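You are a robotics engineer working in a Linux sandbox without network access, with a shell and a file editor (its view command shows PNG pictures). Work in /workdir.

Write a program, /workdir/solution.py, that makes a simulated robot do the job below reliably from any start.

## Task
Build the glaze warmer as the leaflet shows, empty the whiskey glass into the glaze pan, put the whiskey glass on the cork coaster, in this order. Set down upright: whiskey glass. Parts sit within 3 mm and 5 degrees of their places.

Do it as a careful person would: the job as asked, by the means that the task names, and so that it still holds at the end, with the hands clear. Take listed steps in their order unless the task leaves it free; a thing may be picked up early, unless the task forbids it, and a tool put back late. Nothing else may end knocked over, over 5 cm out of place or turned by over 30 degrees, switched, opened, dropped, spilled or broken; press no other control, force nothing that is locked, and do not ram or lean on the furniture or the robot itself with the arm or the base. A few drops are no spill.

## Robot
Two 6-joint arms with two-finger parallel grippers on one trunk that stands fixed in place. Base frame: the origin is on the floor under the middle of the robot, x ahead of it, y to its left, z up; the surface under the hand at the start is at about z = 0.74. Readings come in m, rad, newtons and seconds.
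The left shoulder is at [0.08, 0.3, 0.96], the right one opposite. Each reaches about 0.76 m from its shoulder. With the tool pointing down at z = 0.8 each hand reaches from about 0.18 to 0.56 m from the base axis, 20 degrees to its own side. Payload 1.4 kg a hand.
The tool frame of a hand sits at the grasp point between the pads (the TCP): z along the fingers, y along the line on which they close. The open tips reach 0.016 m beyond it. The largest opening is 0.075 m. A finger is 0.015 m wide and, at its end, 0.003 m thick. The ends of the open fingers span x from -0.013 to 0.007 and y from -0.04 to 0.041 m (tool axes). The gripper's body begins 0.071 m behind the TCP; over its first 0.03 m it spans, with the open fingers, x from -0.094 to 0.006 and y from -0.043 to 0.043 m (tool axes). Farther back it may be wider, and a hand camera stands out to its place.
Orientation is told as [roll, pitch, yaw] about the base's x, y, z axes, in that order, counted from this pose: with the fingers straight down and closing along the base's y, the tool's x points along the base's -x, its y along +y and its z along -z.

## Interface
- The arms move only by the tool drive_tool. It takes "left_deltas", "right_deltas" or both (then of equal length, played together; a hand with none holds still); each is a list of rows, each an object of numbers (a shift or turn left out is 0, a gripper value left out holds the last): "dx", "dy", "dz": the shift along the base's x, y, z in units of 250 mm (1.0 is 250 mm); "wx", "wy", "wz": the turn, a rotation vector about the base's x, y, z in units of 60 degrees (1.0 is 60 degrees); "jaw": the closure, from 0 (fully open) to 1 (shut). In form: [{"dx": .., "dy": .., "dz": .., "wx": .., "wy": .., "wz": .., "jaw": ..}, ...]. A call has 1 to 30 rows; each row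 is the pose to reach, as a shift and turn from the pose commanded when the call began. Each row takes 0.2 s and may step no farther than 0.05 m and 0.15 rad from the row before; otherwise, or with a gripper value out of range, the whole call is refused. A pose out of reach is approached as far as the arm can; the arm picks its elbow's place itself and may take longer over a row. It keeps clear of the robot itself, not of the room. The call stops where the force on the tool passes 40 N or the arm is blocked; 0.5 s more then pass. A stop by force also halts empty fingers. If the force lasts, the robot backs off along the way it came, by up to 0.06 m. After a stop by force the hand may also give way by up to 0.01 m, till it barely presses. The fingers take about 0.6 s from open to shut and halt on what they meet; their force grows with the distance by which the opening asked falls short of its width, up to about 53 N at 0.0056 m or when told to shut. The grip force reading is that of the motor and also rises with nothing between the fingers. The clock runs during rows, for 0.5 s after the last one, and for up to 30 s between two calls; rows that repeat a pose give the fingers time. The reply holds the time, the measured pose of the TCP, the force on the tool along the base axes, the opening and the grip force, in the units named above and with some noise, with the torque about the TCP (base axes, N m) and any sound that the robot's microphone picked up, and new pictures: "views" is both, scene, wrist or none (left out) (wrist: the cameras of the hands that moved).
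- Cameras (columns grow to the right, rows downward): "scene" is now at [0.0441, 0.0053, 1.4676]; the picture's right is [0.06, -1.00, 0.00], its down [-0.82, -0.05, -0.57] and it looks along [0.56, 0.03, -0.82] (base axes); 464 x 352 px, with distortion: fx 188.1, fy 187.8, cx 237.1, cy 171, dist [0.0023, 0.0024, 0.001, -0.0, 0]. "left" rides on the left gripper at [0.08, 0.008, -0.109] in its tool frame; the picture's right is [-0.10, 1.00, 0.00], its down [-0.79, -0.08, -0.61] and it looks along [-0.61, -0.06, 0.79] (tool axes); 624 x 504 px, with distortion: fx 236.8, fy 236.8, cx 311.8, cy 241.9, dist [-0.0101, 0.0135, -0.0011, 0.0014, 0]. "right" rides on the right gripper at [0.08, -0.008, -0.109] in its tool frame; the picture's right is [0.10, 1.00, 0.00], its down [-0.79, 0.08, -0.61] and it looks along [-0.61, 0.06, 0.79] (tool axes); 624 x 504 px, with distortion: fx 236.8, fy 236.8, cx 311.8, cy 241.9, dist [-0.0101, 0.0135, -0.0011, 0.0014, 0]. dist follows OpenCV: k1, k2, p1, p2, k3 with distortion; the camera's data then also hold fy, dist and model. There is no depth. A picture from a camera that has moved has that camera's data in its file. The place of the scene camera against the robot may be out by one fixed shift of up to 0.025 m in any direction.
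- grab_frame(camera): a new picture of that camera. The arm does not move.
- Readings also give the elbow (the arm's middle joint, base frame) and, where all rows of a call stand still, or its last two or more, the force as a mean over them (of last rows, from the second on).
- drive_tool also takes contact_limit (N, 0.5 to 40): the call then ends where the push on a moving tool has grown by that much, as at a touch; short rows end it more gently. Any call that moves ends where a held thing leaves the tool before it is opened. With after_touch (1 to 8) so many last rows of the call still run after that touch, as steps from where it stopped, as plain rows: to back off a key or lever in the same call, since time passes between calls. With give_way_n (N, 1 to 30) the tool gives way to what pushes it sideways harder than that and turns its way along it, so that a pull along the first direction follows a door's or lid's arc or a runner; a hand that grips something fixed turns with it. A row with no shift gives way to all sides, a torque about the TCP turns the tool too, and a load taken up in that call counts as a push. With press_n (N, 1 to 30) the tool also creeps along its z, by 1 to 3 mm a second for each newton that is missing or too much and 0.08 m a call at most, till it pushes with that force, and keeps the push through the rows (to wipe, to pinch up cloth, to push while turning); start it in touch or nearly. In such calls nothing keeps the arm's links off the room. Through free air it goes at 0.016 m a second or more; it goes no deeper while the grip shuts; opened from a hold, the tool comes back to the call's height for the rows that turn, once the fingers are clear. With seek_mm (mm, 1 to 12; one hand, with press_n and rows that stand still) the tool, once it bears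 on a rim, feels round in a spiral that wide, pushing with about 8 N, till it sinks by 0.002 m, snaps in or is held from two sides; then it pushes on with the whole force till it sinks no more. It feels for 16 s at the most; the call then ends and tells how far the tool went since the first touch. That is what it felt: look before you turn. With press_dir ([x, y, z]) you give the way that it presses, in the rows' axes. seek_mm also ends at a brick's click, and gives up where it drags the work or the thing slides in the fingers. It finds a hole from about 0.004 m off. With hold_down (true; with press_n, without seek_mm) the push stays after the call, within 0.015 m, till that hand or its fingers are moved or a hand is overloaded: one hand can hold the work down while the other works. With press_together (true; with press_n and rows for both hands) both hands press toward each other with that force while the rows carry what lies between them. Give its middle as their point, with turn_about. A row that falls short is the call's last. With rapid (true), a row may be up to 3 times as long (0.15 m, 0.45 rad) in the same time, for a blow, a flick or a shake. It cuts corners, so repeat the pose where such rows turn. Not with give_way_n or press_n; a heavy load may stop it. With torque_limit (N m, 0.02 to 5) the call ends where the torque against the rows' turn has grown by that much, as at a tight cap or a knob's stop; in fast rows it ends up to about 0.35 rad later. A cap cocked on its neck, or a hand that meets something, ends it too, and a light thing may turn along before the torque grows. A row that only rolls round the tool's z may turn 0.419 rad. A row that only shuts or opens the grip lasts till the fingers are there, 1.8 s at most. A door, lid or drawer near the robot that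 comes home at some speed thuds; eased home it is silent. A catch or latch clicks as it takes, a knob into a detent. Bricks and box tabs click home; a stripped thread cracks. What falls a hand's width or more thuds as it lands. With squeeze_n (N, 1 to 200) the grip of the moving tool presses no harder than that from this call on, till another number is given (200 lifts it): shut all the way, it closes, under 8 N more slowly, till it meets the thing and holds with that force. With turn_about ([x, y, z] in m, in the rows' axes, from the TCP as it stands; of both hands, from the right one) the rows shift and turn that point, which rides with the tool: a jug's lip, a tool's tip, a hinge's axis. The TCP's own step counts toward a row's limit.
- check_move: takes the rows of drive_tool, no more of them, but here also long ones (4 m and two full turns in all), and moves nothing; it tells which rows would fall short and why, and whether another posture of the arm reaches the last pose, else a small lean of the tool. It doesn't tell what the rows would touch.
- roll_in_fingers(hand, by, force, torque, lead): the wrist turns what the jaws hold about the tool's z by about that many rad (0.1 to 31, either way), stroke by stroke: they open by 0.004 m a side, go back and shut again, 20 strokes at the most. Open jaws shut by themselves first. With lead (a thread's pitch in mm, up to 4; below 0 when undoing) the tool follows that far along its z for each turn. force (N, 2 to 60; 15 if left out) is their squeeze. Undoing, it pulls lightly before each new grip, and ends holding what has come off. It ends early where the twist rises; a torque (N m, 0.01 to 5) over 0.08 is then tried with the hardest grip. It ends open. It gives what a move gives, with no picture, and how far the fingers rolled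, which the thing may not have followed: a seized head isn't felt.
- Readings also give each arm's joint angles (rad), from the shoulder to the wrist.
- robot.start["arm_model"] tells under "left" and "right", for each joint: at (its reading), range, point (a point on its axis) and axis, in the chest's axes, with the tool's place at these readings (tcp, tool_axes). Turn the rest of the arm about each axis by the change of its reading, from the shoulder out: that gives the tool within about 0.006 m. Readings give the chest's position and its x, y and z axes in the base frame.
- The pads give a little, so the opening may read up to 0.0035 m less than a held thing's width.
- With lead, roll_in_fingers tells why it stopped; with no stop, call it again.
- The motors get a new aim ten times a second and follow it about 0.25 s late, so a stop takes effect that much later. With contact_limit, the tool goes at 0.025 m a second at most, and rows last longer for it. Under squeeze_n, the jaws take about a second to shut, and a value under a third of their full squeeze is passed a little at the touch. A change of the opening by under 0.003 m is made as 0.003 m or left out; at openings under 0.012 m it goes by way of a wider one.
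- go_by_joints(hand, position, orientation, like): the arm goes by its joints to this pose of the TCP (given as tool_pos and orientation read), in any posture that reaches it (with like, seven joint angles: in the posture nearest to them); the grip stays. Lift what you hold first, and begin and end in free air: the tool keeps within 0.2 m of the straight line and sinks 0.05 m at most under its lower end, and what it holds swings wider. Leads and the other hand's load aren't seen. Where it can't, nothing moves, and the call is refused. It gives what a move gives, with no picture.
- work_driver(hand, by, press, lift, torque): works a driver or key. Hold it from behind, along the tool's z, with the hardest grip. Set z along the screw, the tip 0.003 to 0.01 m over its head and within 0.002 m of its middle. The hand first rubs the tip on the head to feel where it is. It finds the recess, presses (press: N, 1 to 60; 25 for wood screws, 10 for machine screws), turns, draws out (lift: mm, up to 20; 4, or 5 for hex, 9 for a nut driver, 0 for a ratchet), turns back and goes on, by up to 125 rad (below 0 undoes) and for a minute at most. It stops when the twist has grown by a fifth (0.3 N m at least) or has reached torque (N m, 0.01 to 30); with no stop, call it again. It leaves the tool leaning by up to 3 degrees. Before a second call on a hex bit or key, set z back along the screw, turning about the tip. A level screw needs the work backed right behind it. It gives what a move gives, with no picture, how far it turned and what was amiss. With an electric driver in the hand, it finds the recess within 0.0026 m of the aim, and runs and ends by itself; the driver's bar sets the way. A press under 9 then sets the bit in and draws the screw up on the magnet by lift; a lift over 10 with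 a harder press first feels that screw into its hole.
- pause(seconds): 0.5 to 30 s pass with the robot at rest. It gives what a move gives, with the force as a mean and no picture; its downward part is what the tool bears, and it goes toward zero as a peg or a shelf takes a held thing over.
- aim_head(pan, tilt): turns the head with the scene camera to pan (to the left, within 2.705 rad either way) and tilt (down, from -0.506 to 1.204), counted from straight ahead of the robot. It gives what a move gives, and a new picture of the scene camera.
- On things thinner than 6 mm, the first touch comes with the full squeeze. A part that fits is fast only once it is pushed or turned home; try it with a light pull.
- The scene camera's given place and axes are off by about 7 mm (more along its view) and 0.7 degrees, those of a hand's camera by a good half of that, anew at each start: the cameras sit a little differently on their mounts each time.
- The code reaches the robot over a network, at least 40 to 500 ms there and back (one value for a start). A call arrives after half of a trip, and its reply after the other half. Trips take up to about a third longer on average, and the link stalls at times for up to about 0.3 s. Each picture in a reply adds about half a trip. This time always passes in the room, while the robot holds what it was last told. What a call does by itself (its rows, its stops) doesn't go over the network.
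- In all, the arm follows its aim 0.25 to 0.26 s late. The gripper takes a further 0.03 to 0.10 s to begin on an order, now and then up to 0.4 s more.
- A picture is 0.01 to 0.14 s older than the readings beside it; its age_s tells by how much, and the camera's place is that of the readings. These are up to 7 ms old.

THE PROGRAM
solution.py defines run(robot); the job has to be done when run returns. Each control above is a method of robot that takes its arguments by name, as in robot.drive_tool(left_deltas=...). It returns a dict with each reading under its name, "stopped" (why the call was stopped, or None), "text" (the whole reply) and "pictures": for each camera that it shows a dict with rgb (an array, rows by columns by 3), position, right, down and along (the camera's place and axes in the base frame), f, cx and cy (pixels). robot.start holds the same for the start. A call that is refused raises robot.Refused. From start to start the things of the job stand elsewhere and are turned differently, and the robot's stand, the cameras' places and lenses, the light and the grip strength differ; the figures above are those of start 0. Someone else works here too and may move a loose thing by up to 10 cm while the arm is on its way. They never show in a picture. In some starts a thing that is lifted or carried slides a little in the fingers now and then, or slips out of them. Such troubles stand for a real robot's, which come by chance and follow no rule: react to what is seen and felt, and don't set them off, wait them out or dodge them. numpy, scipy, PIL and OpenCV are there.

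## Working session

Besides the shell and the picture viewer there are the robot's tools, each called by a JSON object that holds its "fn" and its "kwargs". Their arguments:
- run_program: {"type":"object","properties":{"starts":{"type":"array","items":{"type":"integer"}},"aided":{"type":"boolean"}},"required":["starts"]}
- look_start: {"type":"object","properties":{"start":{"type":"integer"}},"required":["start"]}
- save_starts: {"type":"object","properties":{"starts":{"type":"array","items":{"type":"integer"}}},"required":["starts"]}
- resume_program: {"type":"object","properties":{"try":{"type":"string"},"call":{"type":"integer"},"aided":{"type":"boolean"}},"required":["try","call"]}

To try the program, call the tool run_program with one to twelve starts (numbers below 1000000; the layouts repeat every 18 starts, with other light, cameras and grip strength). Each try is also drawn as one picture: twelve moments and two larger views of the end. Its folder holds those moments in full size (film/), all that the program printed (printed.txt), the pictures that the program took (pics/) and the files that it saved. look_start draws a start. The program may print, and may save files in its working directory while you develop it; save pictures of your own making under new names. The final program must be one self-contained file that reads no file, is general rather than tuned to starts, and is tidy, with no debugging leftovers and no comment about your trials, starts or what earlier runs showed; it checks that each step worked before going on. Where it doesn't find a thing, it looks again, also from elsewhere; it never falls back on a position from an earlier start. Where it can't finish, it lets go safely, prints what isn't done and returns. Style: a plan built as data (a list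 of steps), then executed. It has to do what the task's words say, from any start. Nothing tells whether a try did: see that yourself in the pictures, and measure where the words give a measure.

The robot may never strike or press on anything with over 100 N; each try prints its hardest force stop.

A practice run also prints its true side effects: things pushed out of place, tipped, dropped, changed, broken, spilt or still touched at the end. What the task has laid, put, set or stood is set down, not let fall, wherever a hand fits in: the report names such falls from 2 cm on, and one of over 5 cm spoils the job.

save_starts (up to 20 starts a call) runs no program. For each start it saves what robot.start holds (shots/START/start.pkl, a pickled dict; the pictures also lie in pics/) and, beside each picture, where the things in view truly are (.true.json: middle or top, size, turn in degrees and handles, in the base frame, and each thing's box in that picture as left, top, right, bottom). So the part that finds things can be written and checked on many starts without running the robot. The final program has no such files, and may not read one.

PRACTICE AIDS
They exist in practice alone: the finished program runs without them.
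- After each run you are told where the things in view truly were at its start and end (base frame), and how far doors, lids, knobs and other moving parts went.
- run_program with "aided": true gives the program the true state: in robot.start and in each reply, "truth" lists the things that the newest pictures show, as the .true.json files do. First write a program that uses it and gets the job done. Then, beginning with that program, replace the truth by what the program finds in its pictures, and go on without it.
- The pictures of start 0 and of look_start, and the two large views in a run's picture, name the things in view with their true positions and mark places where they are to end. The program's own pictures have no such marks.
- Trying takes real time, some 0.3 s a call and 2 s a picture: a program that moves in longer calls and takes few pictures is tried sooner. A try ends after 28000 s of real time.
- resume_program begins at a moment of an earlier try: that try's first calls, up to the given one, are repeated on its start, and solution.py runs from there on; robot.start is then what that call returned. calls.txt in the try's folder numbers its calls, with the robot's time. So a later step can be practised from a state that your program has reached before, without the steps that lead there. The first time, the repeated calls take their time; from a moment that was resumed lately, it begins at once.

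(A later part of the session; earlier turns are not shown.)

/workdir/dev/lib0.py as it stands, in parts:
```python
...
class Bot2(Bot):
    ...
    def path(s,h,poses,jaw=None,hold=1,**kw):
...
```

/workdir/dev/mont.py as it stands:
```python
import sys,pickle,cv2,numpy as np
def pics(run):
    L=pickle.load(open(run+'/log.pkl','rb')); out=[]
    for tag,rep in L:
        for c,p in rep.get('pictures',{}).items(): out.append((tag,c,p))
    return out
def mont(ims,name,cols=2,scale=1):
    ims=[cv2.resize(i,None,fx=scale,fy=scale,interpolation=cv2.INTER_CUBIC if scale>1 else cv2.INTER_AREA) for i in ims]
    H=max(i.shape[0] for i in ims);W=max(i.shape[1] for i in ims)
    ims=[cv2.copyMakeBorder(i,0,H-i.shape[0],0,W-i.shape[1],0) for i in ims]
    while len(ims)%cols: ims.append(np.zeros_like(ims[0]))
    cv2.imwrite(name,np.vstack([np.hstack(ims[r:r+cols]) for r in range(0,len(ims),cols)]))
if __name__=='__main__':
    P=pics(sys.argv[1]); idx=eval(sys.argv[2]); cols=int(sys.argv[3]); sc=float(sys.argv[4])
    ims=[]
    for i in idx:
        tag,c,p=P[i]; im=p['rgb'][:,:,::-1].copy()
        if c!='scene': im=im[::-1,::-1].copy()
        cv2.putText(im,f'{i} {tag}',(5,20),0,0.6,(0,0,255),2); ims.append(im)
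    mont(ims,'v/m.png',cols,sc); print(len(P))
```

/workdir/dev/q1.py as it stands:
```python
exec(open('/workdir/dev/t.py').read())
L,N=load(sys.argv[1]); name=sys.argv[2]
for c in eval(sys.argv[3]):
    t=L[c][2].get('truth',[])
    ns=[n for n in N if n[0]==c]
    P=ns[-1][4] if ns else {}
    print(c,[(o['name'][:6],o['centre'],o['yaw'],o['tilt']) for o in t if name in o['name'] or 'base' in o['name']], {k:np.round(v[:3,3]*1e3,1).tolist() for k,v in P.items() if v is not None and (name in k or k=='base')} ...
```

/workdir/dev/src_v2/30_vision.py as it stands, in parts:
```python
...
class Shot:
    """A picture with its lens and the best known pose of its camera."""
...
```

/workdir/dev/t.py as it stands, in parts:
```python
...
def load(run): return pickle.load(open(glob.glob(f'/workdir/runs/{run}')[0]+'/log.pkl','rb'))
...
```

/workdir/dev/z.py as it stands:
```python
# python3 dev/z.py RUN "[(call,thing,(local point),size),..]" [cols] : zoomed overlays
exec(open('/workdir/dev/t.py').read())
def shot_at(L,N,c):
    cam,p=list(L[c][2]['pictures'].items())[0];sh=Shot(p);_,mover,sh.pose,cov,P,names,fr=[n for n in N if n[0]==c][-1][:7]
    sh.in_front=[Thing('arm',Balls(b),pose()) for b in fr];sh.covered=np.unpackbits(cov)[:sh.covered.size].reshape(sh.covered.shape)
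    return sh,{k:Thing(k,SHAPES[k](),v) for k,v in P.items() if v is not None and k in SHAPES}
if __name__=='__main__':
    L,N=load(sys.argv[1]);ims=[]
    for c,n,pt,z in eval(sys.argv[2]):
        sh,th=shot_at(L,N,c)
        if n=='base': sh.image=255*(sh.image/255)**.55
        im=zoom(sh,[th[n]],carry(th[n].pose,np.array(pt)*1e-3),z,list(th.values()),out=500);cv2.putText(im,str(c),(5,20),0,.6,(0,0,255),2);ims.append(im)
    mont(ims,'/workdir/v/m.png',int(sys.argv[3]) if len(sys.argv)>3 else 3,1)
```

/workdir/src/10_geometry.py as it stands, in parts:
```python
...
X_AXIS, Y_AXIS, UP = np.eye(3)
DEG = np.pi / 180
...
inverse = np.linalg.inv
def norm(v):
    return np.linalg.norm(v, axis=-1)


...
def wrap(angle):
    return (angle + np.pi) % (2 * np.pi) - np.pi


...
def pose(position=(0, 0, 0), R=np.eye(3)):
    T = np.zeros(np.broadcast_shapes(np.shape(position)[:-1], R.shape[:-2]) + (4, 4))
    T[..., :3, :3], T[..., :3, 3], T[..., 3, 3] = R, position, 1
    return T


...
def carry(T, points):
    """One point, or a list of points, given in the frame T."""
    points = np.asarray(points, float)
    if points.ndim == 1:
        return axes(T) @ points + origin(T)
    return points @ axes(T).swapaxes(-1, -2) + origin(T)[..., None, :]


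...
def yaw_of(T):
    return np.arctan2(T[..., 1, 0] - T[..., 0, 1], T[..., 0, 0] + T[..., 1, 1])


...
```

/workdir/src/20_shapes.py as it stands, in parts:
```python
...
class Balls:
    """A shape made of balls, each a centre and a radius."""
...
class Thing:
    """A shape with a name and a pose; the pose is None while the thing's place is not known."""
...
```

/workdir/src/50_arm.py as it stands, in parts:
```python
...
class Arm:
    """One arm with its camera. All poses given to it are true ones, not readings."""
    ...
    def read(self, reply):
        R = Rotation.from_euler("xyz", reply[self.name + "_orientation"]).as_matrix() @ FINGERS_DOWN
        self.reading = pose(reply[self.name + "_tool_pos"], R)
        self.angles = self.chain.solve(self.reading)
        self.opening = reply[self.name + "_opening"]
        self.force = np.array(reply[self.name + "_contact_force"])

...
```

```bash
cd /workdir && awk '/set the pan/{f=1} f' runs/016_start7/dbg.txt | grep -vE "fit .* (base|camera) share 0.[89]" | cut -c1-150 | sed -n '8,150p' | grep -E "ease|measured|TROUBLE|====|--|pan share|truth|coaster" | head -120
```

```text
[192] ease left () err (-0.4 -2.1 -1.6 mm, -0.0 -0.3 -0.0 deg) F [ 0.   0.9 -0.7]
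[193]   fit [193] pan share 0.87 of 83 (-0.7 0.8 0.4 mm, 0.3 -0.1 1.8 deg) sd (0.2 0.3 0.1 mm, 0.1 0.1 0.3 deg)
[193]   fit [193] coaster share 1.00 of 10 (-2.9 0.7 0.2 mm, -0.0 0.1 0.0 deg) sd (1.1 0.9 1.0 mm, 0.5 0.5 2.0 deg)
[193]   fit [193] pan share 0.87 of 83 (0.0 0.1 -0.0 mm, 0.0 -0.0 0.1 deg) sd (0.2 0.3 0.1 mm, 0.1 0.1 0.2 deg)
[195] ease left () err (-1.2 1.2 -0.3 mm, 0.1 0.4 -0.0 deg) F [ 0.1 -0.2 -0.8]
[197] ease left (-3.8,) err (1.5 -0.5 1.6 mm, -0.1 -0.5 0.3 deg) F [-0.3 -0.1 -1.6]
[199]   fit [199] pan share 0.63 of 35 (-2.3 0.6 -2.4 mm, -0.4 0.8 0.4 deg) sd (0.5 0.3 0.7 mm, 0.4 0.5 0.5 deg)
[199]   fit [199] pan share 0.68 of 37 (-2.8 1.1 -1.8 mm, -0.4 1.2 1.9 deg) sd (0.4 0.4 0.9 mm, 0.5 0.5 0.4 deg)
[199] measured 
[199] -- seat pan left grip z-lean 49
[201] ease left () (-5.5 5.1 37.5 mm, 3.0 1.9 -0.4 deg) F [ 1.8 -3.  -2.7]
[204]   fit [203, 204] pan share 0.64 of 90 (-0.6 -0.2 0.3 mm, -0.4 0.1 0.3 deg) sd (0.3 0.2 0.2 mm, 0.2 0.3 0.4 deg)
[204]   fit [203, 204] pan share 0.66 of 91 (-0.9 -0.4 0.3 mm, -0.5 0.4 1.9 deg) sd (0.3 0.2 0.2 mm, 0.2 0.3 0.3 deg)
[204] measured (-9.0 6.9 33.8 mm, 2.9 2.4 -0.2 deg)
[204]   fit [203, 204] coaster share 0.81 of 29 (-0.4 -0.6 -0.0 mm, 0.2 0.0 0.0 deg) sd (1.1 2.5 0.8 mm, 0.5 0.5 2.0 deg)
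[205] ease left () (-1.4 1.3 11.0 mm, 0.6 0.5 0.1 deg) F [ 2.3 -2.7 -2.6]
[206] ease left () (0.7 -0.0 14.0 mm, -0.1 -0.2 0.2 deg) F [-0.5  0.  -4.4]
[208]   fit [207, 208] pan share 0.69 of 89 (-0.9 -0.1 0.3 mm, -0.1 0.6 0.2 deg) sd (0.3 0.2 0.2 mm, 0.2 0.3 0.6 deg)
[208]   fit [207, 208] pan share 0.69 of 90 (-0.7 -0.4 0.2 mm, -0.5 0.6 1.5 deg) sd (0.3 0.3 0.2 mm, 0.2 0.3 0.3 deg)
[208] measured (0.0 -0.4 13.9 mm, -0.1 0.5 0.3 deg)
[208]   fit [207, 208] coaster share 0.77 of 28 (-0.5 -0.6 -0.0 mm, 0.1 0.1 0.0 deg) sd (1.2 2.5 0.8 mm, 0.5 0.5 2.0 deg)
[209] ease left () (-0.3 0.8 5.0 mm, 0.0 0.2 -0.0 deg) F [ 0.5 -0.6 -3.4]
[210] ease left (5.3,) (-0.8 2.9 -0.5 mm, 0.2 0.0 0.1 deg) F [ 0.4 -1.1  0.8]
[212]   fit [211, 212] pan share 0.59 of 90 (0.3 0.0 0.4 mm, -0.2 -0.0 -0.1 deg) sd (0.3 0.2 0.3 mm, 0.2 0.4 0.6 deg)
[212]   fit [211, 212] pan share 0.58 of 89 (0.1 -0.2 0.5 mm, -0.4 0.1 -0.3 deg) sd (0.4 0.3 0.3 mm, 0.3 0.4 1.0 deg)
[212] measured (-0.8 1.9 0.7 mm, -0.0 0.1 -0.1 deg)
[212]   fit [211, 212] coaster share 0.78 of 28 (-0.2 -0.6 -0.1 mm, 0.1 0.0 0.0 deg) sd (1.2 2.5 0.8 mm, 0.5 0.5 2.0 deg)
[213] ease left () (-1.9 0.6 0.0 mm, 0.2 0.1 -0.4 deg) F [-3.2  2.5  0.1]
[214] ease left () (0.2 1.6 0.5 mm, 0.0 0.0 -0.2 deg) F [-0.7  1.2  1.8]
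[215] ease left () (0.1 1.1 0.6 mm, 0.1 0.1 -0.1 deg) F [0.2 0.7 1.4]
[219]   fit [218, 219] pan share 0.66 of 171 (0.5 1.4 -0.6 mm, 0.2 0.3 0.8 deg) sd (0.3 0.2 0.1 mm, 0.1 0.1 0.3 deg)
[219] TROUBLE the pan sits off its place
[222]   fit [222] pan share 0.90 of 135 (0.6 -2.1 -1.0 mm, -0.2 -0.2 0.1 deg) sd (0.4 0.3 0.3 mm, 0.2 0.2 0.2 deg)
[222]   fit [222] coaster share 0.75 of 49 (0.1 1.2 0.3 mm, 0.1 -0.0 0.0 deg) sd (0.3 0.7 0.8 mm, 0.4 0.5 2.0 deg)
[225] ease right () err (-0.6 -1.0 -0.3 mm, 0.1 0.6 0.2 deg) F [-1.8 -1.2 -0.6]
[226]   fit [226] pan share 0.91 of 109 (-0.5 -0.4 0.6 mm, 0.1 -0.1 -0.1 deg) sd (0.2 0.3 0.2 mm, 0.2 0.1 0.3 deg)
[226]   fit [226] coaster share 0.79 of 47 (0.7 5.7 0.7 mm, 0.0 0.1 0.0 deg) sd (0.8 1.5 0.9 mm, 0.4 0.5 2.0 deg)
[226]   fit [226] pan share 0.91 of 109 (-0.5 -0.4 0.6 mm, 0.1 -0.1 -0.1 deg) sd (0.2 0.3 0.2 mm, 0.2 0.1 0.3 deg)
[228] ease right () err (0.0 -0.4 -1.8 mm, -0.0 0.3 0.1 deg) F [-0.8  0.3  0.1]
[230] ease right (-3.8,) err (0.1 0.1 0.1 mm, -0.2 0.0 0.0 deg) F [ 0.9  0.2 -2.6]
[232]   fit [232] pan share 0.93 of 83 (-0.4 2.6 1.2 mm, 0.1 0.5 1.2 deg) sd (0.2 0.1 0.1 mm, 0.1 0.1 0.4 deg)
[232] measured 
[232] -- seat pan right grip z-lean 29
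[234] ease right () (-4.1 -1.1 49.1 mm, -0.7 1.2 -0.3 deg) F [ 0.3 -0.5 -3.5]
[237]   fit [236, 237] pan share 0.74 of 149 (-0.2 0.1 -0.0 mm, 0.1 0.1 0.2 deg) sd (0.2 0.1 0.1 mm, 0.1 0.1 0.3 deg)
[237] measured (-5.1 -0.9 49.0 mm, -0.6 1.4 -0.1 deg)
[237]   fit [236, 237] coaster share 0.89 of 48 (-0.9 -0.7 -0.0 mm, -0.1 0.1 0.0 deg) sd (0.7 1.5 0.9 mm, 0.4 0.5 2.0 deg)
[238] ease right () (-2.2 -1.7 13.0 mm, 0.1 0.1 -0.2 deg) F [ 1.   0.8 -3.3]
[239] ease right () (0.4 0.4 16.8 mm, -0.0 0.0 0.2 deg) F [ 0.  -0.4 -3.2]
[241]   fit [240, 241] pan share 0.80 of 183 (-0.1 0.0 -0.0 mm, 0.1 0.1 0.1 deg) sd (0.2 0.1 0.1 mm, 0.1 0.1 0.2 deg)
[241] measured (0.1 0.3 16.6 mm, -0.0 0.1 0.3 deg)
[241]   fit [240, 241] coaster share 0.96 of 39 (-1.8 -0.4 -0.1 mm, -0.2 0.1 0.0 deg) sd (0.8 1.7 0.8 mm, 0.4 0.5 2.0 deg)
[242] ease right () (-1.1 -0.1 2.5 mm, -0.2 0.1 -0.2 deg) F [-0.1 -0.8 -3.7]
[243] ease right (5.3,) (-1.8 0.2 -0.9 mm, -0.0 -0.0 -0.1 deg) F [0.3 0.9 2. ]
[245]   fit [244, 245] pan share 0.74 of 188 (0.1 0.1 0.1 mm, 0.1 0.0 0.4 deg) sd (0.2 0.1 0.1 mm, 0.1 0.1 0.2 deg)
[245] measured (-1.0 0.6 -0.3 mm, 0.1 0.0 0.3 deg)
[245]   fit [244, 245] coaster share 0.96 of 34 (0.2 0.5 -0.0 mm, -0.2 0.0 0.0 deg) sd (0.8 1.9 0.9 mm, 0.4 0.5 2.0 deg)
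[246] ease right () (-0.8 0.1 -0.2 mm, 0.1 0.1 0.2 deg) F [-0.4 -0.6  1.7]
[250]   fit [249, 250] pan share 0.77 of 220 (-0.2 0.1 0.1 mm, 0.0 -0.1 -0.4 deg) sd (0.2 0.2 0.1 mm, 0.1 0.1 0.2 deg)
[250]    truth glaze pan [0.52, -0.053, 0.877] 135.0 0 [0.835, 0.92]
[250] ===== empty the whiskey glass into the pan t 695.1
[253]   fit [253] coaster share 0.78 of 54 (1.4 -1.8 0.0 mm, -0.1 -0.2 -0.0 deg) sd (0.4 0.6 0.8 mm, 0.4 0.4 2.0 deg)
[256] ease right () err (-1.1 -1.0 1.8 mm, -0.3 -0.0 -0.3 deg) F [ 0.3 -0.3  0.7]
[257]   fit [257] coaster share 0.00 of 0 (0.0 0.0 0.0 mm, 0.0 0.0 0.0 deg) sd (4.0 4.0 1.0 mm, 0.5 0.5 2.0 deg)
[259] ease right () err (0.3 -0.4 -0.7 mm, -0.2 0.1 -0.0 deg) F [ 0.2  0.2 -0.9]
[261] ease right (-2.0,) err (0.8 0.7 0.5 mm, 0.0 -0.0 0.2 deg) F [ 0.3 -0.6 -1.3]
[263] measured 
[265] ease right () err (-1.8 2.8 -7.7 mm, 1.2 3.6 -1.0 deg) F [ 0.9 -0.1 -1.8]
[266] ease right () err (-0.1 -0.1 -0.8 mm, 0.1 0.4 0.3 deg) F [-0.3 -0.5 -1.7]
[267] measured 
[267]   fit [267] pan share 0.94 of 49 (-0.3 -1.0 0.6 mm, -0.2 -0.1 -0.0 deg) sd (0.4 1.2 0.4 mm, 0.2 0.3 2.0 deg)
[274] measured 
[274] ===== set the whiskey glass on the coaster t 773.0
[274] -- seat glass right grip z-lean 65
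[276] ease right () (0.3 -4.2 63.5 mm, -1.1 -1.0 0.5 deg) F [ 0.  -0.5 -0.6]
[279] measured (4.0 -0.6 69.1 mm, 3.9 -5.1 0.6 deg)
[279]   fit [278, 279] coaster share 0.84 of 82 (-0.4 -0.9 1.4 mm, 0.1 -0.2 -0.0 deg) sd (0.2 0.3 0.2 mm, 0.4 0.4 2.0 deg)
[280] ease right () (0.5 0.3 10.1 mm, 0.3 -0.2 -0.1 deg) F [-1.3 -0.3 -2.2]
[282] measured (0.3 -0.1 15.6 mm, -0.3 -0.3 -0.2 deg)
[282]   fit [281, 282] coaster share 0.90 of 79 (-0.3 -1.0 1.4 mm, 0.0 -0.1 -0.0 deg) sd (0.2 0.3 0.2 mm, 0.3 0.2 2.0 deg)
[283] ease right () (1.3 1.4 3.6 mm, 0.5 -0.1 0.1 deg) F [ 1.2  1.8 -1.6]
```

```bash
cd /workdir && export OMP_NUM_THREADS=1 OPENBLAS_NUM_THREADS=1; awk '/set the whiskey/{f=1} f' runs/016_start7/dbg.txt | grep -vE "fit .* (base) share 0.[89]" | cut -c1-150 | sed -n '1,50p'; python3 dev/q1.py 016_start7 glass "[263,267,274,278,282,286]"; python3 dev/q1.py 016_start7 coaster "[15,253,278,282]"; python3 dev/z.py 016_start7 "[(278,'glass',(0,0,30),.2),(279,'glass',(0,0,30),.2),(285,'glass',(0,0,30),.16),(286,'glass',(0,0,30),.16),(211,'pan',(0,0,30),.25),(212,'pan',(0,0,30),.25)]"
```

```text
[274] ===== set the whiskey glass on the coaster t 773.0
[274] -- seat glass right grip z-lean 65
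[276] ease right () (0.3 -4.2 63.5 mm, -1.1 -1.0 0.5 deg) F [ 0.  -0.5 -0.6]
[278]   fit [278] camera share 1.00 of 28 (-0.1 -1.1 -1.1 mm, -0.1 0.1 -0.0 deg) sd (1.6 1.1 1.0 mm, 0.2 0.1 0.2 deg)
[279]   fit [279] camera share 0.71 of 83 (1.0 0.2 1.1 mm, -0.2 -0.2 0.1 deg) sd (1.5 1.2 1.5 mm, 0.2 0.2 0.1 deg)
[279]   fit [279] camera share 0.73 of 84 (1.7 0.7 0.3 mm, -0.4 -0.0 0.2 deg) sd (2.6 1.9 2.8 mm, 0.2 0.3 0.3 deg)
[279]   fit [278, 279] glass share 0.53 of 98 (3.5 3.9 6.5 mm, 3.7 -3.4 0.1 deg) sd (0.4 0.4 0.2 mm, 0.5 0.6 0.8 deg)
[279]   fit [278, 279] glass share 0.62 of 94 (3.8 4.8 6.8 mm, 5.1 -4.1 0.2 deg) sd (0.3 0.4 0.1 mm, 0.4 0.5 1.6 deg)
[279] measured (4.0 -0.6 69.1 mm, 3.9 -5.1 0.6 deg)
[279]   fit [278, 279] base share 0.57 of 48 (-3.0 0.3 -0.2 mm, -0.0 0.0 -0.4 deg) sd (1.8 1.8 0.9 mm, 0.5 0.5 1.1 deg)
[279]   fit [278, 279] coaster share 0.84 of 82 (-0.4 -0.9 1.4 mm, 0.1 -0.2 -0.0 deg) sd (0.2 0.3 0.2 mm, 0.4 0.4 2.0 deg)
[280] ease right () (0.5 0.3 10.1 mm, 0.3 -0.2 -0.1 deg) F [-1.3 -0.3 -2.2]
[281]   fit [281] camera share 0.98 of 29 (-0.1 0.1 0.0 mm, -0.0 0.0 -0.0 deg) sd (0.6 1.2 0.9 mm, 0.2 0.1 0.2 deg)
[282]   fit [282] camera share 0.72 of 86 (0.1 0.2 -0.3 mm, -0.0 0.1 0.0 deg) sd (1.4 1.1 1.4 mm, 0.1 0.2 0.1 deg)
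[282]   fit [282] camera share 0.71 of 86 (0.3 0.5 -0.8 mm, -0.1 0.2 0.0 deg) sd (2.6 1.9 2.9 mm, 0.2 0.3 0.3 deg)
[282]   fit [281, 282] glass share 0.65 of 98 (-0.0 -0.5 5.6 mm, -0.5 -0.1 -0.0 deg) sd (0.4 0.5 0.2 mm, 0.4 0.4 0.8 deg)
[282]   fit [281, 282] glass share 0.67 of 98 (0.2 -0.7 5.7 mm, -0.8 -0.4 -0.0 deg) sd (0.5 0.5 0.2 mm, 0.5 0.5 1.6 deg)
[282] measured (0.3 -0.1 15.6 mm, -0.3 -0.3 -0.2 deg)
[282]   fit [281, 282] base share 0.57 of 54 (-2.0 -0.3 -0.2 mm, -0.0 0.1 -0.4 deg) sd (1.6 1.8 0.9 mm, 0.5 0.4 1.1 deg)
[282]   fit [281, 282] coaster share 0.90 of 79 (-0.3 -1.0 1.4 mm, 0.0 -0.1 -0.0 deg) sd (0.2 0.3 0.2 mm, 0.3 0.2 2.0 deg)
[283] ease right () (1.3 1.4 3.6 mm, 0.5 -0.1 0.1 deg) F [ 1.2  1.8 -1.6]
[284] ease right (3.5,) (1.3 1.3 2.2 mm, 0.7 -0.5 -0.2 deg) F [ 0.3 -0.7  2.1]
[285]   fit [285] camera share 0.95 of 29 (0.1 0.4 1.1 mm, 0.0 -0.0 0.0 deg) sd (0.6 1.3 0.8 mm, 0.2 0.1 0.2 deg)
[286]   fit [286] camera share 0.71 of 102 (0.1 0.3 -0.1 mm, -0.1 0.0 0.0 deg) sd (1.3 0.9 1.4 mm, 0.1 0.1 0.1 deg)
[286]   fit [286] camera share 0.74 of 101 (-0.1 0.3 -0.5 mm, -0.1 0.1 0.2 deg) sd (2.8 1.6 2.8 mm, 0.2 0.3 0.2 deg)
[286]   fit [285, 286] glass share 0.66 of 99 (0.9 0.2 0.1 mm, -0.2 -0.8 -0.0 deg) sd (0.4 0.5 0.1 mm, 0.4 0.4 0.8 deg)
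[286]   fit [285, 286] glass share 0.66 of 100 (1.1 0.1 0.1 mm, -0.3 -1.1 -0.0 deg) sd (0.4 0.5 0.1 mm, 0.4 0.4 1.6 deg)
[286] measured (2.1 1.9 3.4 mm, 0.6 -1.4 -0.2 deg)
[286]   fit [285, 286] base share 0.55 of 57 (-1.8 -0.3 -0.2 mm, -0.0 0.1 -0.5 deg) sd (1.6 1.8 0.9 mm, 0.5 0.4 1.1 deg)
[286]   fit [285, 286] coaster share 0.83 of 76 (0.2 -0.9 1.3 mm, -0.2 0.1 -0.0 deg) sd (0.2 0.3 0.2 mm, 0.3 0.3 2.0 deg)
[287] ease right (-3.5,) (1.9 3.3 5.3 mm, 1.0 -0.9 -0.2 deg) F [-0.4  0.  -1. ]
[289] ease right () (-0.5 -1.3 5.3 mm, -0.1 0.1 -0.0 deg) F [ 0.7 -0.6 -0.9]
[290]   fit [290] camera share 0.94 of 29 (-0.1 -0.3 -1.0 mm, -0.0 0.1 -0.0 deg) sd (0.7 1.3 0.8 mm, 0.2 0.1 0.2 deg)
[291]   fit [291] camera share 0.73 of 97 (0.2 0.1 0.0 mm, -0.0 0.0 0.0 deg) sd (1.3 0.9 1.3 mm, 0.1 0.1 0.1 deg)
[291]   fit [291] camera share 0.74 of 98 (0.5 0.2 -0.1 mm, -0.1 0.1 0.0 deg) sd (2.7 1.6 2.8 mm, 0.2 0.3 0.3 deg)
[291]   fit [290, 291] glass share 0.66 of 99 (-0.1 -0.5 0.0 mm, -0.4 -0.2 0.0 deg) sd (0.4 0.5 0.1 mm, 0.4 0.4 0.8 deg)
[291]   fit [290, 291] glass share 0.66 of 99 (0.0 -0.6 0.0 mm, -0.6 -0.3 0.0 deg) sd (0.4 0.5 0.1 mm, 0.4 0.4 1.6 deg)
[291] measured (-0.7 -2.2 4.0 mm, -0.5 -0.0 -0.0 deg)
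[291]   fit [290, 291] base share 0.57 of 56 (-1.5 -0.2 -0.2 mm, 0.0 0.1 -0.4 deg) sd (1.6 1.8 0.9 mm, 0.5 0.4 1.1 deg)
[291]   fit [290, 291] coaster share 0.84 of 76 (0.3 -0.8 1.5 mm, -0.1 0.1 -0.0 deg) sd (0.2 0.3 0.2 mm, 0.3 0.3 2.0 deg)
[292] ease right () (0.0 1.3 3.7 mm, 0.3 -0.3 0.0 deg) F [-0.3  1.  -1.5]
[293] ease right (3.5,) (0.1 0.6 2.4 mm, 0.4 -0.6 0.1 deg) F [-0.5  0.   2. ]
[294]   fit [294] camera share 0.95 of 29 (0.0 0.2 0.8 mm, -0.0 -0.1 0.0 deg) sd (0.6 1.3 0.8 mm, 0.2 0.1 0.2 deg)
[295]   fit [295] camera share 0.73 of 100 (0.1 -0.0 -0.0 mm, -0.0 0.0 0.0 deg) sd (1.3 0.8 1.3 mm, 0.1 0.1 0.1 deg)
[295]   fit [295] camera share 0.73 of 100 (0.3 -0.3 -0.3 mm, -0.1 0.1 0.1 deg) sd (2.8 1.5 2.8 mm, 0.2 0.3 0.2 deg)
[295]   fit [294, 295] glass share 0.67 of 99 (0.1 0.5 -0.0 mm, 0.3 -0.1 -0.0 deg) sd (0.4 0.5 0.1 mm, 0.4 0.4 0.8 deg)
[295]   fit [294, 295] glass share 0.66 of 99 (0.1 0.6 -0.0 mm, 0.4 0.0 0.0 deg) sd (0.4 0.5 0.1 mm, 0.4 0.4 1.6 deg)
[295] measured (0.5 1.3 3.3 mm, 0.7 -0.7 0.1 deg)
[295]   fit [294, 295] base share 0.56 of 56 (-1.2 -0.1 -0.2 mm, 0.0 0.2 -0.4 deg) sd (1.6 1.8 0.9 mm, 0.5 0.4 1.1 deg)
[295]   fit [294, 295] coaster share 0.89 of 76 (0.5 -0.7 1.3 mm, -0.3 0.1 0.0 deg) sd (0.2 0.3 0.2 mm, 0.3 0.3 2.0 deg)
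263 [('whiske', [0.419, 0.023, 0.851], -104.0, 1), ('warmer', [0.552, -0.085, 0.76], -90.0, 0)] {'base': [561.8, -65.8, 752.0], 'glass': [431.8, 44.5, 811.5]}
267 [('whiske', [0.553, -0.137, 0.969], -54.0, 1), ('warmer', [0.552, -0.085, 0.76], -90.0, 0)] {'base': [561.8, -65.8, 752.0], 'glass': [561.0, -118.6, 930.2]}
274 [('whiske', [0.557, -0.135, 0.978], -53.0, 4), ('warmer', [0.552, -0.085, 0.76], -90.0, 0)] {'base': [561.8, -65.8, 752.0], 'glass': [573.5, -110.1, 943.1]}
278 [('whiske', [0.364, 0.181, 0.864], -54.0, 6), ('warmer', [0.552, -0.085, 0.76], -90.0, 0)] {'base': [561.8, -65.8, 752.0], 'glass': [382.6, 206.6, 825.7]}
282 [('whiske', [0.364, 0.184, 0.811], -55.0, 1), ('warmer', [0.552, -0.085, 0.76], -90.0, 0)] {'base': [561.8, -65.8, 752.0], 'glass': [379.0, 207.1, 772.2]}
286 [('whiske', [0.364, 0.186, 0.798], -55.0, 2), ('warmer', [0.552, -0.085, 0.76], -90.0, 0)] {'base': [561.8, -65.8, 752.0], 'glass': [380.8, 209.1, 760.1]}
15 [('cork c', [0.363, 0.183, 0.755], 68.0, 0), ('warmer', [0.552, -0.085, 0.76], -90.0, 0)] {}
253 [('cork c', [0.363, 0.183, 0.755], 68.0, 0), ('warmer', [0.552, -0.085, 0.76], -90.0, 0)] {'base': [561.8, -65.8, 752.0], 'coaster': [378.7, 207.3, 750.6]}
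278 [('cork c', [0.363, 0.183, 0.755], 68.0, 0), ('warmer', [0.552, -0.085, 0.76], -90.0, 0)] {'base': [561.8, -65.8, 752.0], 'coaster': [378.3, 206.3, 752.0]}
282 [('cork c', [0.363, 0.183, 0.755], 68.0, 0), ('warmer', [0.552, -0.085, 0.76], -90.0, 0)] {'base': [561.8, -65.8, 752.0], 'coaster': [378.4, 206.3, 752.1]}
```

View /workdir/v/m.png

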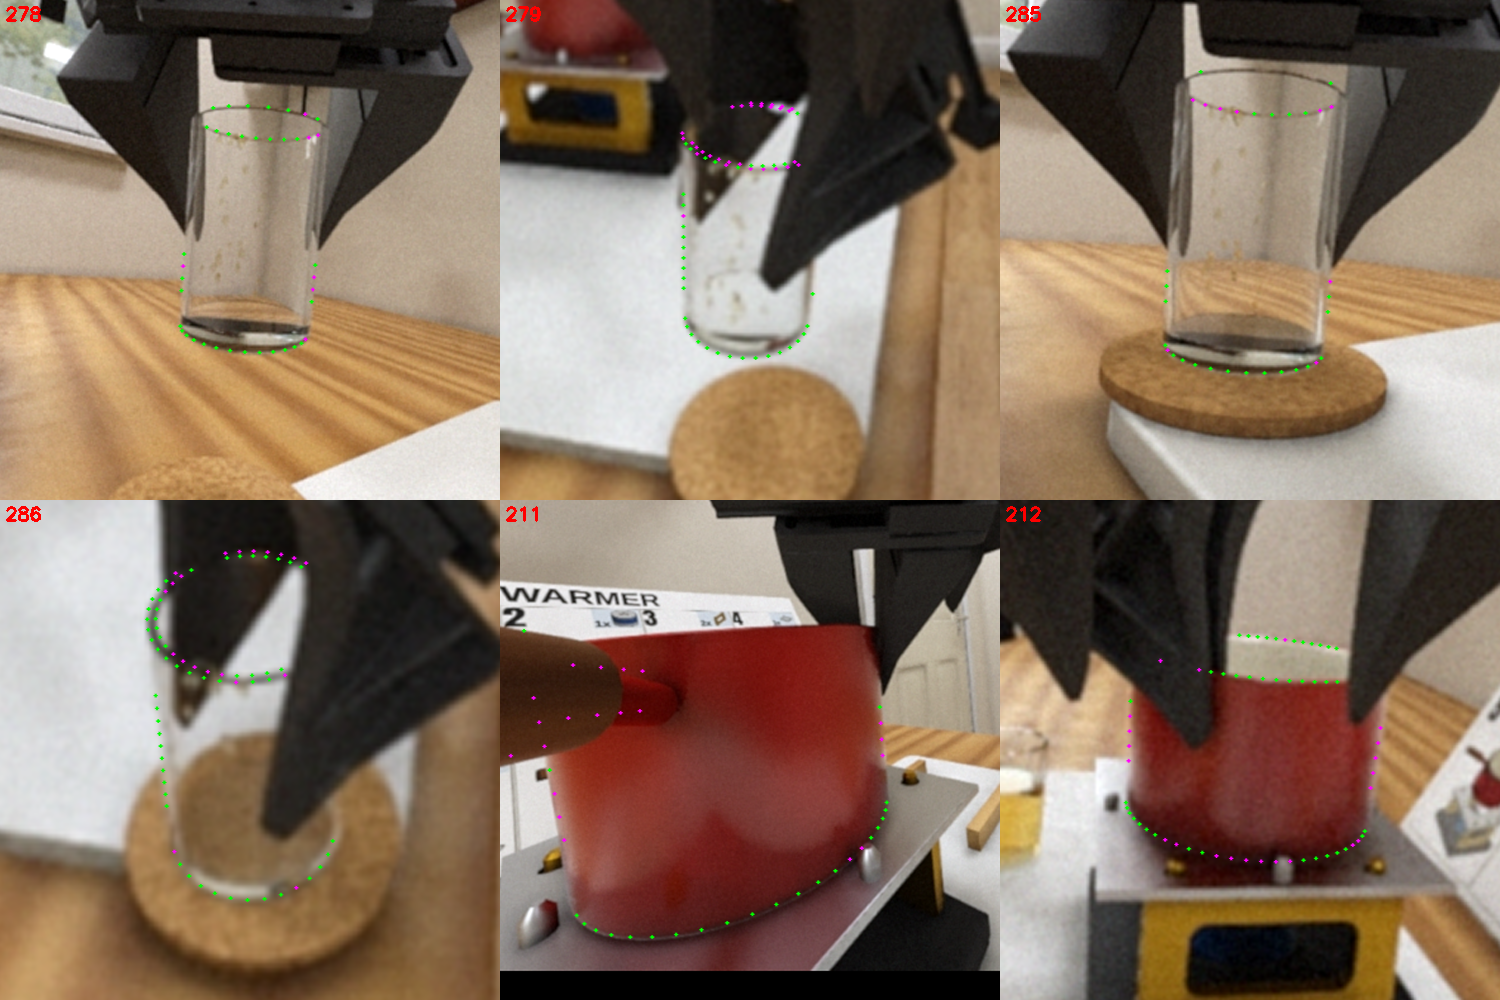

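```bash
cd /workdir && export OMP_NUM_THREADS=1 OPENBLAS_NUM_THREADS=1; cat > dev/q2.py <<'E'
exec(open('/workdir/dev/t.py').read())
import os,re
for d in sorted(glob.glob('/workdir/runs/01[456]_start*')):
    if not os.path.exists(d+'/log.pkl'): continue
    L,N=pickle.load(open(d+'/log.pkl','rb'))
    rob=types.SimpleNamespace(start=L[0][2]);arms={n:Arm(rob,n) for n in('left','right')}
    out={}
    for c,mover,P,cov,T,names,fr in N:
        if 'frame' in mover or mover=='plate':
            cam=list(L[c][2]['pictures'])[0]
            if abs(L[c][2][cam+'_opening']-(.0078 if 'frame' in mover else .037))<.003:
                tool=P@inverse(arms[cam].lens.pose);G=inverse(tool)@T[mover]
                if 'frame' in mover:
                    y=G[:3,1]*np.sign(G[1,1]);mid=carry(G,UP*.051)
                    out.setdefault(mover,{})[c]=(round(y[2]/DEG,1),round(-y[0]/DEG,1),round(mid[1]*1e3,1))
    print(d[-11:],{k:[list(v.values())[i] for i in (0,1,-1)if len(v)>1] for k,v in out.items()})
E
python3 dev/q2.py | sed 's/np.float64//g; s/((/(/g; s/), (\([-0-9]\)/ \1/g'
python3 - <<'E'
import pickle
L,N=pickle.load(open('/workdir/runs/016_start7/log.pkl','rb'))
t=[(i,r[2].get('time_s')) for i,r in enumerate(L)]
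print([(b[0],round(b[1]-a[1]-0.2*len(L[b[0]][1].get('left_deltas',L[b[0]][1].get('right_deltas',[]))))) for a,b in zip(t,t[1:]) if b[1]-a[1]-0.2*len(L[b[0]][1].get('left_deltas',L[b[0]][1].get('right_deltas',[])))>4])
E
python3 dev/q1.py 016_start7 pan "[212,219,222,250]"; python3 dev/stat.py 016
```

```text
/014_start1 {'far frame': [(-0.1 0.2 -0.3) -0.3 0.4 -0.2) -0.0 0.4 -0.2))], 'near frame': [(-34.5 -45.7 -233.9) -37.1 -43.6 -240.9) 0.3 0.4 -0.4))]}
014_start11 {'far frame': [(-0.2 -0.4 0.0) -0.4 -0.1 -0.3) -0.3 -0.1 -0.3))], 'near frame': [(26.6 50.8 -235.2) -28.2 -49.9 -239.2) 0.1 -0.2 -0.2))]}
/014_start5 {'far frame': [(-0.8 -1.4 1.6) -0.0 0.2 -0.6) 0.2 0.1 -0.7))], 'near frame': [(-34.9 -45.5 -232.7) -36.7 -44.0 -238.0) 0.2 0.3 -0.7))]}
/014_start6 {'far frame': [(-0.0 0.3 -0.6) -0.5 0.1 -0.6) -0.7 -0.1 -0.3))], 'near frame': [(-31.3 -48.0 -234.2) -32.7 -47.0 -239.6) -0.7 -1.5 0.7))]}
/015_start0 {'far frame': [(0.3 0.2 0.4) 0.1 0.1 0.3) -0.7 -0.4 1.0))], 'near frame': [(-32.1 -47.5 -238.6) -32.1 -47.5 -240.8) 0.0 0.4 -1.0))]}
015_start10 {'far frame': [(3.8 2.5 -2.6) 3.8 2.7 -2.9) -0.6 0.8 1.2))], 'near frame': [(-44.4 -36.0 -227.7) -45.4 -34.7 -224.7) 0.5 0.3 -0.4))]}
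015_start16 {}
/015_start9 {'far frame': [(-1.9 -2.4 1.9) -0.4 -0.2 -0.3) -0.1 0.2 -0.9))], 'near frame': [(29.8 48.9 -242.3) 32.6 47.1 -241.2) -0.0 -0.4 -0.4))]}
016_start16 {'far frame': [(0.3 0.8 -0.8) 0.4 0.9 -0.9) 0.4 0.9 -0.9))], 'near frame': [(-30.6 -48.4 -230.8) -32.9 -46.9 -236.9) 0.9 0.9 -0.7))]}
/016_start2 {'far frame': [(1.6 0.6 -1.6) 1.7 0.8 -1.7) 1.4 0.7 -1.3))], 'near frame': [(-45.4 -34.9 -228.5) -47.4 -32.1 -234.3) -48.0 -31.3 -237.4))]}
/016_start3 {'far frame': [(-0.6 0.2 0.0) -0.4 0.3 -0.1) 0.1 0.3 -0.4))], 'near frame': [(-38.7 -42.2 -234.5) 40.5 40.6 -239.3) 0.2 0.1 -0.2))]}
/016_start7 {'far frame': [(-0.4 -0.1 -0.4) -0.4 0.5 -0.6) -0.3 0.1 -0.6))], 'near frame': [(27.0 50.5 -235.8) -29.0 -49.4 -239.0) 0.3 -0.0 -0.6))]}
[(15, 17), (99, 15), (111, 31), (118, 31), (251, 4)]
212 [('glaze ', [0.52, -0.053, 0.878], 136.0, 1), ('warmer', [0.552, -0.085, 0.76], -90.0, 0)] {'base': [561.8, -65.8, 752.0], 'pan': [561.0, -63.9, 835.7]}
219 [('glaze ', [0.521, -0.054, 0.877], 136.0, 0), ('warmer', [0.552, -0.085, 0.76], -90.0, 0)] {'base': [561.8, -65.8, 752.0], 'pan': [562.4, -63.3, 835.0]}
222 [('glaze ', [0.521, -0.054, 0.877], 136.0, 0), ('warmer', [0.552, -0.085, 0.76], -90.0, 0)] {'base': [561.8, -65.8, 752.0], 'pan': [563.0, -65.3, 834.0]}
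250 [('glaze ', [0.52, -0.053, 0.877], 135.0, 0), ('warmer', [0.552, -0.085, 0.76], -90.0, 0)] {'base': [561.8, -65.8, 752.0], 'pan': [560.8, -65.6, 834.9]}
016_start16 can 0.0/0/-0/0 frame+1 0.0/0/1/0 frame-1 1.0/0/1/0 plate 0.0/-0/0/0 pan 1.5/-0/-1/0 glass 3.2/43/0
016_start2 can 1.0/0/-0/0 frame+1 2.2/8/1/1 frame-1 - plate 185.2/-63/0/0 pan 185.2/-83/45/0 glass 121.2/37/0
016_start3 can 1.4/0/-0/0 frame+1 1.0/0/0/0 frame-1 0.0/0/0/0 plate 1.0/-0/0/0 pan 2.2/-0/3/0 glass 2.2/43/0
016_start7 can 1.4/0/0/0 frame+1 0.0/0/0/0 frame-1 0.0/0/0/0 plate 1.4/-0/0/0 pan 0.8/-0/0/0 glass 1.0/43/0
```

```bash
cd /workdir && export OMP_NUM_THREADS=1 OPENBLAS_NUM_THREADS=1; cat > dev/ev.py <<'E'
# offline re-fits of the logged two-camera measurements near the base, against the truth
exec(open('/workdir/dev/t.py').read())
import os,re
def mk(L,n):
    c,mover,P,cov,T,names,fr=n
    sh=Shot(list(L[c][2]['pictures'].values())[0]);sh.pose=P;sh.call=c
    sh.in_front=[Thing('arm',Balls(b),pose()) for b in fr];sh.covered=np.unpackbits(cov)[:sh.covered.size].reshape(sh.covered.shape)
    return sh
def true_rel(rep,name,near):
    t=rep.get('truth',[]);b=[o for o in t if 'base' in o['name']]
    os_=[o for o in t if name.split()[-1] in o['name'] and 'warmer' not in o['name']]
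    if not b or not os_: return None
    best=None
    for o in os_:
        c=np.array(o['centre'])-np.r_[b[0]['centre'][:2],.752];y=o['yaw']*DEG
        if name=='pan': c=c-np.r_[.0455*np.cos(y),.0455*np.sin(y),.0425]
        elif 'frame' in name: c=c-UP*.031;y+=np.pi/2
        elif name=='plate': c=c-UP*.006;y+=np.pi/2
        elif name=='can': c=c-UP*.02
        if best is None or norm(c-near)<norm(best[0]-near): best=(c,y,o['tilt'])
    return best
def cases(pattern,name):
    out=[]
    for d in sorted(glob.glob('/workdir/runs/'+pattern)):
        if not os.path.exists(d+'/log.pkl'): continue
        L,N=pickle.load(open(d+'/log.pkl','rb'));seen={}
        for a,b in zip(N,N[1:]):
            if name in a[1] and b[1]==a[1] and b[0]==a[0]+1 and a[4].get('base') is not None: seen[a[0]]=(a,b)
        for c,(a,b) in seen.items():
            T=b[4];rel=inverse(T['base'])@T[a[1]]
            if norm(rel[:2,3])>.075: continue
            tr=true_rel(L[c+1][2],a[1],rel[:3,3]) or true_rel(L[c][2],a[1],rel[:3,3])
            if tr is None: continue
            cam=list(L[c][2]['pictures'])[0]
            out.append(dict(run=d.split('/')[-1],call=c,name=a[1],shots=[mk(L,a),mk(L,b)],poses=T,truth=tr,opening=L[c][2][cam+'_opening'],cam=cam))
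    return out
def err(case,P):
    rel=inverse(case['poses']['base'])@P;c,y,t=case['truth']
    d=wrap(yaw_of(rel)-y)
    if case['name']!='pan': d=wrap(2*d)/2
    return np.r_[(rel[:3,3]-c)*1e3,d/DEG]
E
cat > dev/q3.py <<'E'
exec(open('/workdir/dev/ev.py').read())
C=cases('01[456]_start*','pan');pickle.dump([{k:v for k,v in c.items()} for c in C],open('/tmp/pan.pkl','wb')) if 0 else 0
for c in C: print(c['run'],c['call'],c['cam'],'%.3f'%c['opening'],'h %.0f'%(c['truth'][0][2]*1e3-83),np.round(err(c,c['poses']['pan']),1),c['truth'][2])
E
python3 dev/q3.py
```

```text
014_start1 155 right 0.006 h 46 [-3.4  0.6 -0.3 -1. ] 4
014_start1 158 right 0.006 h 16 [-0.8  0.4  0.2 -0.9] 1
014_start1 165 right 0.006 h 0 [ 0.5 -0.9 -0.8 -1.5] 0
014_start1 169 right 0.029 h -1 [-2.2  1.9  0.   0.5] 0
014_start11 176 left 0.005 h 37 [-2.3  0.1  1.6  0.3] 5
014_start11 180 left 0.005 h 14 [-0.   2.3  1.4 -0.5] 0
014_start11 186 left 0.005 h 0 [ 0.1  2.2  0.4 -0.5] 1
014_start11 190 left 0.030 h -1 [-0.3  2.1  1.3  0.1] 0
014_start5 172 left 0.005 h 39 [-1.1  3.  -2.3  0.2] 3
014_start5 176 left 0.005 h 14 [ 0.8  1.1  0.4 -0. ] 0
014_start5 183 left 0.005 h 0 [0.2 0.9 0.2 0.6] 1
014_start5 187 left 0.030 h -1 [-0.5  2.4  0.5  0.5] 0
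014_start6 162 left 0.004 h 40 [1.1 3.4 0.6 0.3] 4
014_start6 165 left 0.004 h 14 [0.3 0.6 2.5 0.3] 0
014_start6 169 left 0.004 h 0 [0.1 0.1 0.5 0.2] 1
014_start6 173 left 0.030 h -1 [-1.7 -0.1  0.5 -0.3] 0
015_start0 187 left 0.004 h 45 [-0.7  6.1 -4.1  0.1] 4
015_start0 192 left 0.004 h 18 [-0.8  1.8 -1.3 -0. ] 0
015_start0 199 left 0.004 h 0 [-0.4  1.7 -1.3 -0. ] 0
015_start0 203 left 0.030 h -1 [-0.9  0.6  0.1 -0.4] 0
015_start0 221 left 0.004 h 49 [-0.4  2.4 -1.1  0.6] 2
015_start0 225 left 0.004 h 14 [-0.3  0.4 -0.4  0.1] 0
015_start0 229 left 0.004 h 0 [-0.5  0.1 -0.5 -0. ] 0
015_start0 233 left 0.030 h -1 [-0.6  1.   0.3 -0.4] 0
015_start10 169 left 0.006 h 43 [-1.9  3.  -1.6  0.6] 3
015_start10 173 left 0.006 h 16 [-0.3  1.8  0.3 -0.1] 0
015_start10 180 left 0.005 h 0 [2.8 0.8 2.6 0.7] 4
015_start10 186 left 0.005 h 14 [1.  1.4 0.1 0.7] 0
015_start10 190 left 0.005 h 0 [-0.2  0.8 -0.7  0. ] 0
015_start10 195 left 0.005 h 16 [0.7 2.5 0.4 1.1] 0
015_start10 200 left 0.005 h 0 [ 0.3  0.8 -0.5  1. ] 1
015_start10 206 left 0.005 h 14 [0.  2.8 0.3 3.4] 0
015_start10 210 left 0.005 h 0 [-0.1  0.9 -0.9  0.9] 0
015_start10 216 left 0.005 h 18 [0.5 3.1 0.4 4.3] 0
015_start10 220 left 0.005 h 0 [ 0.1  1.8 -1.   1. ] 1
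015_start10 224 left 0.030 h -1 [-0.4  2.4 -0.3  0.6] 0
015_start9 181 right 0.005 h 47 [-2.6  0.  -0.6 -0.2] 1
015_start9 184 right 0.005 h 14 [-2.4  1.3  0.4  0.1] 0
015_start9 188 right 0.005 h 0 [-2.2  1.3 -0.1 -0.4] 0
015_start9 194 right 0.005 h 14 [-1.5  0.1  0.3 -0.5] 0
015_start9 201 right 0.005 h 0 [-1.9  0.9  0.1 -0.4] 0
015_start9 205 right 0.030 h -1 [-1.9  1.4  0.7 -0.4] 0
016_start16 184 left 0.005 h 39 [ 3.5  5.3 -0.1  0.6] 7
016_start16 188 left 0.005 h 14 [0.1 1.6 0.1 0.4] 0
016_start16 192 left 0.005 h 0 [ 0.4  1.7 -0.8  1. ] 1
016_start16 196 left 0.030 h -1 [-0.   1.3 -0.3  0.5] 0
016_start3 187 left 0.007 h 43 [-0.7  0.6 -3.9 -2.2] 7
016_start3 191 left 0.007 h 16 [ 4.9 -0.4  1.4 -2.5] 1
016_start3 197 left 0.007 h -1 [-1.3 -0.4  1.5 -2.2] 0
016_start7 203 left 0.006 h 37 [-3.2  4.1 -2.7  0.3] 4
016_start7 207 left 0.006 h 14 [-1.5  0.9  0.3  0.6] 0
016_start7 211 left 0.006 h 0 [-1.7  1.3  0.2 -1.3] 1
016_start7 218 left 0.029 h -1 [-1.2  3.1  0.5 -0.2] 0
016_start7 236 right 0.004 h 50 [-2.3  0.2 -0.5 -0.1] 1
016_start7 240 right 0.004 h 16 [-1.1  0.5  0.1  0.3] 0
016_start7 244 right 0.004 h 0 [-1.2  0.7 -0.8  0.3] 0
016_start7 249 right 0.030 h -1 [-1.1  0.3  0.4 -0.2] 0
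```

```bash
cd /workdir && export OMP_NUM_THREADS=1 OPENBLAS_NUM_THREADS=1; python3 - <<'E'
import json
for s in (1,2,3,7):
  for o in json.load(open(f'/workdir/shots/{s}/pics/000_scene.true.json'))['things']:
    if 'pan' in o['name']: print(o)
E
cat > dev/q4.py <<'E'
exec(open('/workdir/dev/ev.py').read())
rows=[]
for d in sorted(glob.glob('/workdir/runs/01[456]_start*')):
    if not os.path.exists(d+'/log.pkl'): continue
    L,N=pickle.load(open(d+'/log.pkl','rb'));E=[]
    for n in N:
        c,mover,P,cov,T,names,fr=n
        if mover=='pan' and c<150 and T['pan'][2,3]<.757 and T.get('base') is not None:
            tr=true_rel(L[c][2],'pan',np.zeros(3))
            if tr and tr[2]==0:
                e=err(dict(poses=T,truth=tr,name='pan'),T['pan']);y=tr[1]
                E.append([e[0]*np.cos(y)+e[1]*np.sin(y),-e[0]*np.sin(y)+e[1]*np.cos(y),*e[:2],e[3],y/DEG,T['base'][0,1]/DEG])
    if E: print(d[-11:],len(E),np.round(np.median(E,0),1))
E
python3 dev/q4.py
```

```text
{'name': 'glaze pan', 'centre': [0.568, 0.05, 0.794], 'size': [0.214, 0.123, 0.085], 'yaw': -180.0, 'tilt': 0, 'foot_top_z': [0.752, 0.837], 'handles': [[0.497, 0.05, 0.824]], 'box': [204, 152, 235, 197]}
{'name': 'glaze pan', 'centre': [0.568, 0.1, 0.794], 'size': [0.214, 0.123, 0.085], 'yaw': -180.0, 'tilt': 0, 'foot_top_z': [0.752, 0.837], 'handles': [[0.497, 0.1, 0.824]], 'box': [183, 146, 216, 191]}
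{'name': 'glaze pan', 'centre': [0.496, 0.193, 0.794], 'size': [0.214, 0.123, 0.085], 'yaw': -89.0, 'tilt': 0, 'foot_top_z': [0.752, 0.837], 'handles': [[0.498, 0.122, 0.824]], 'box': [151, 138, 210, 177]}
{'name': 'glaze pan', 'centre': [0.539, 0.161, 0.794], 'size': [0.214, 0.123, 0.085], 'yaw': 91.0, 'tilt': 0, 'foot_top_z': [0.752, 0.837], 'handles': [[0.538, 0.232, 0.824]], 'box': [193, 140, 245, 173]}
/014_start1 35 [   1.4   -0.1   -1.4    0.1    0.1 -180.     0.2]
014_start11 32 [  1.2  -0.2  -1.2   0.2  -0.2 180.   -0.2]
/014_start5 33 [   1.3   -0.5   -1.3    0.5    0.  -180.    -0.6]
/014_start6 35 [  1.2  -0.2  -0.    1.2  -0.4 100.   -0.3]
015_start10 36 [  1.1   0.1  -1.1  -0.1  -0.3 180.    0.3]
/016_start2 42 [  1.1   0.3  -1.1  -0.3   0.2 180.    0.8]
/016_start3 30 [  1.4  -0.   -0.   -1.4   0.3 -89.    0.8]
/016_start7 26 [ 2.1  0.8 -0.8  2.  -0.4 91.   1.2]
```

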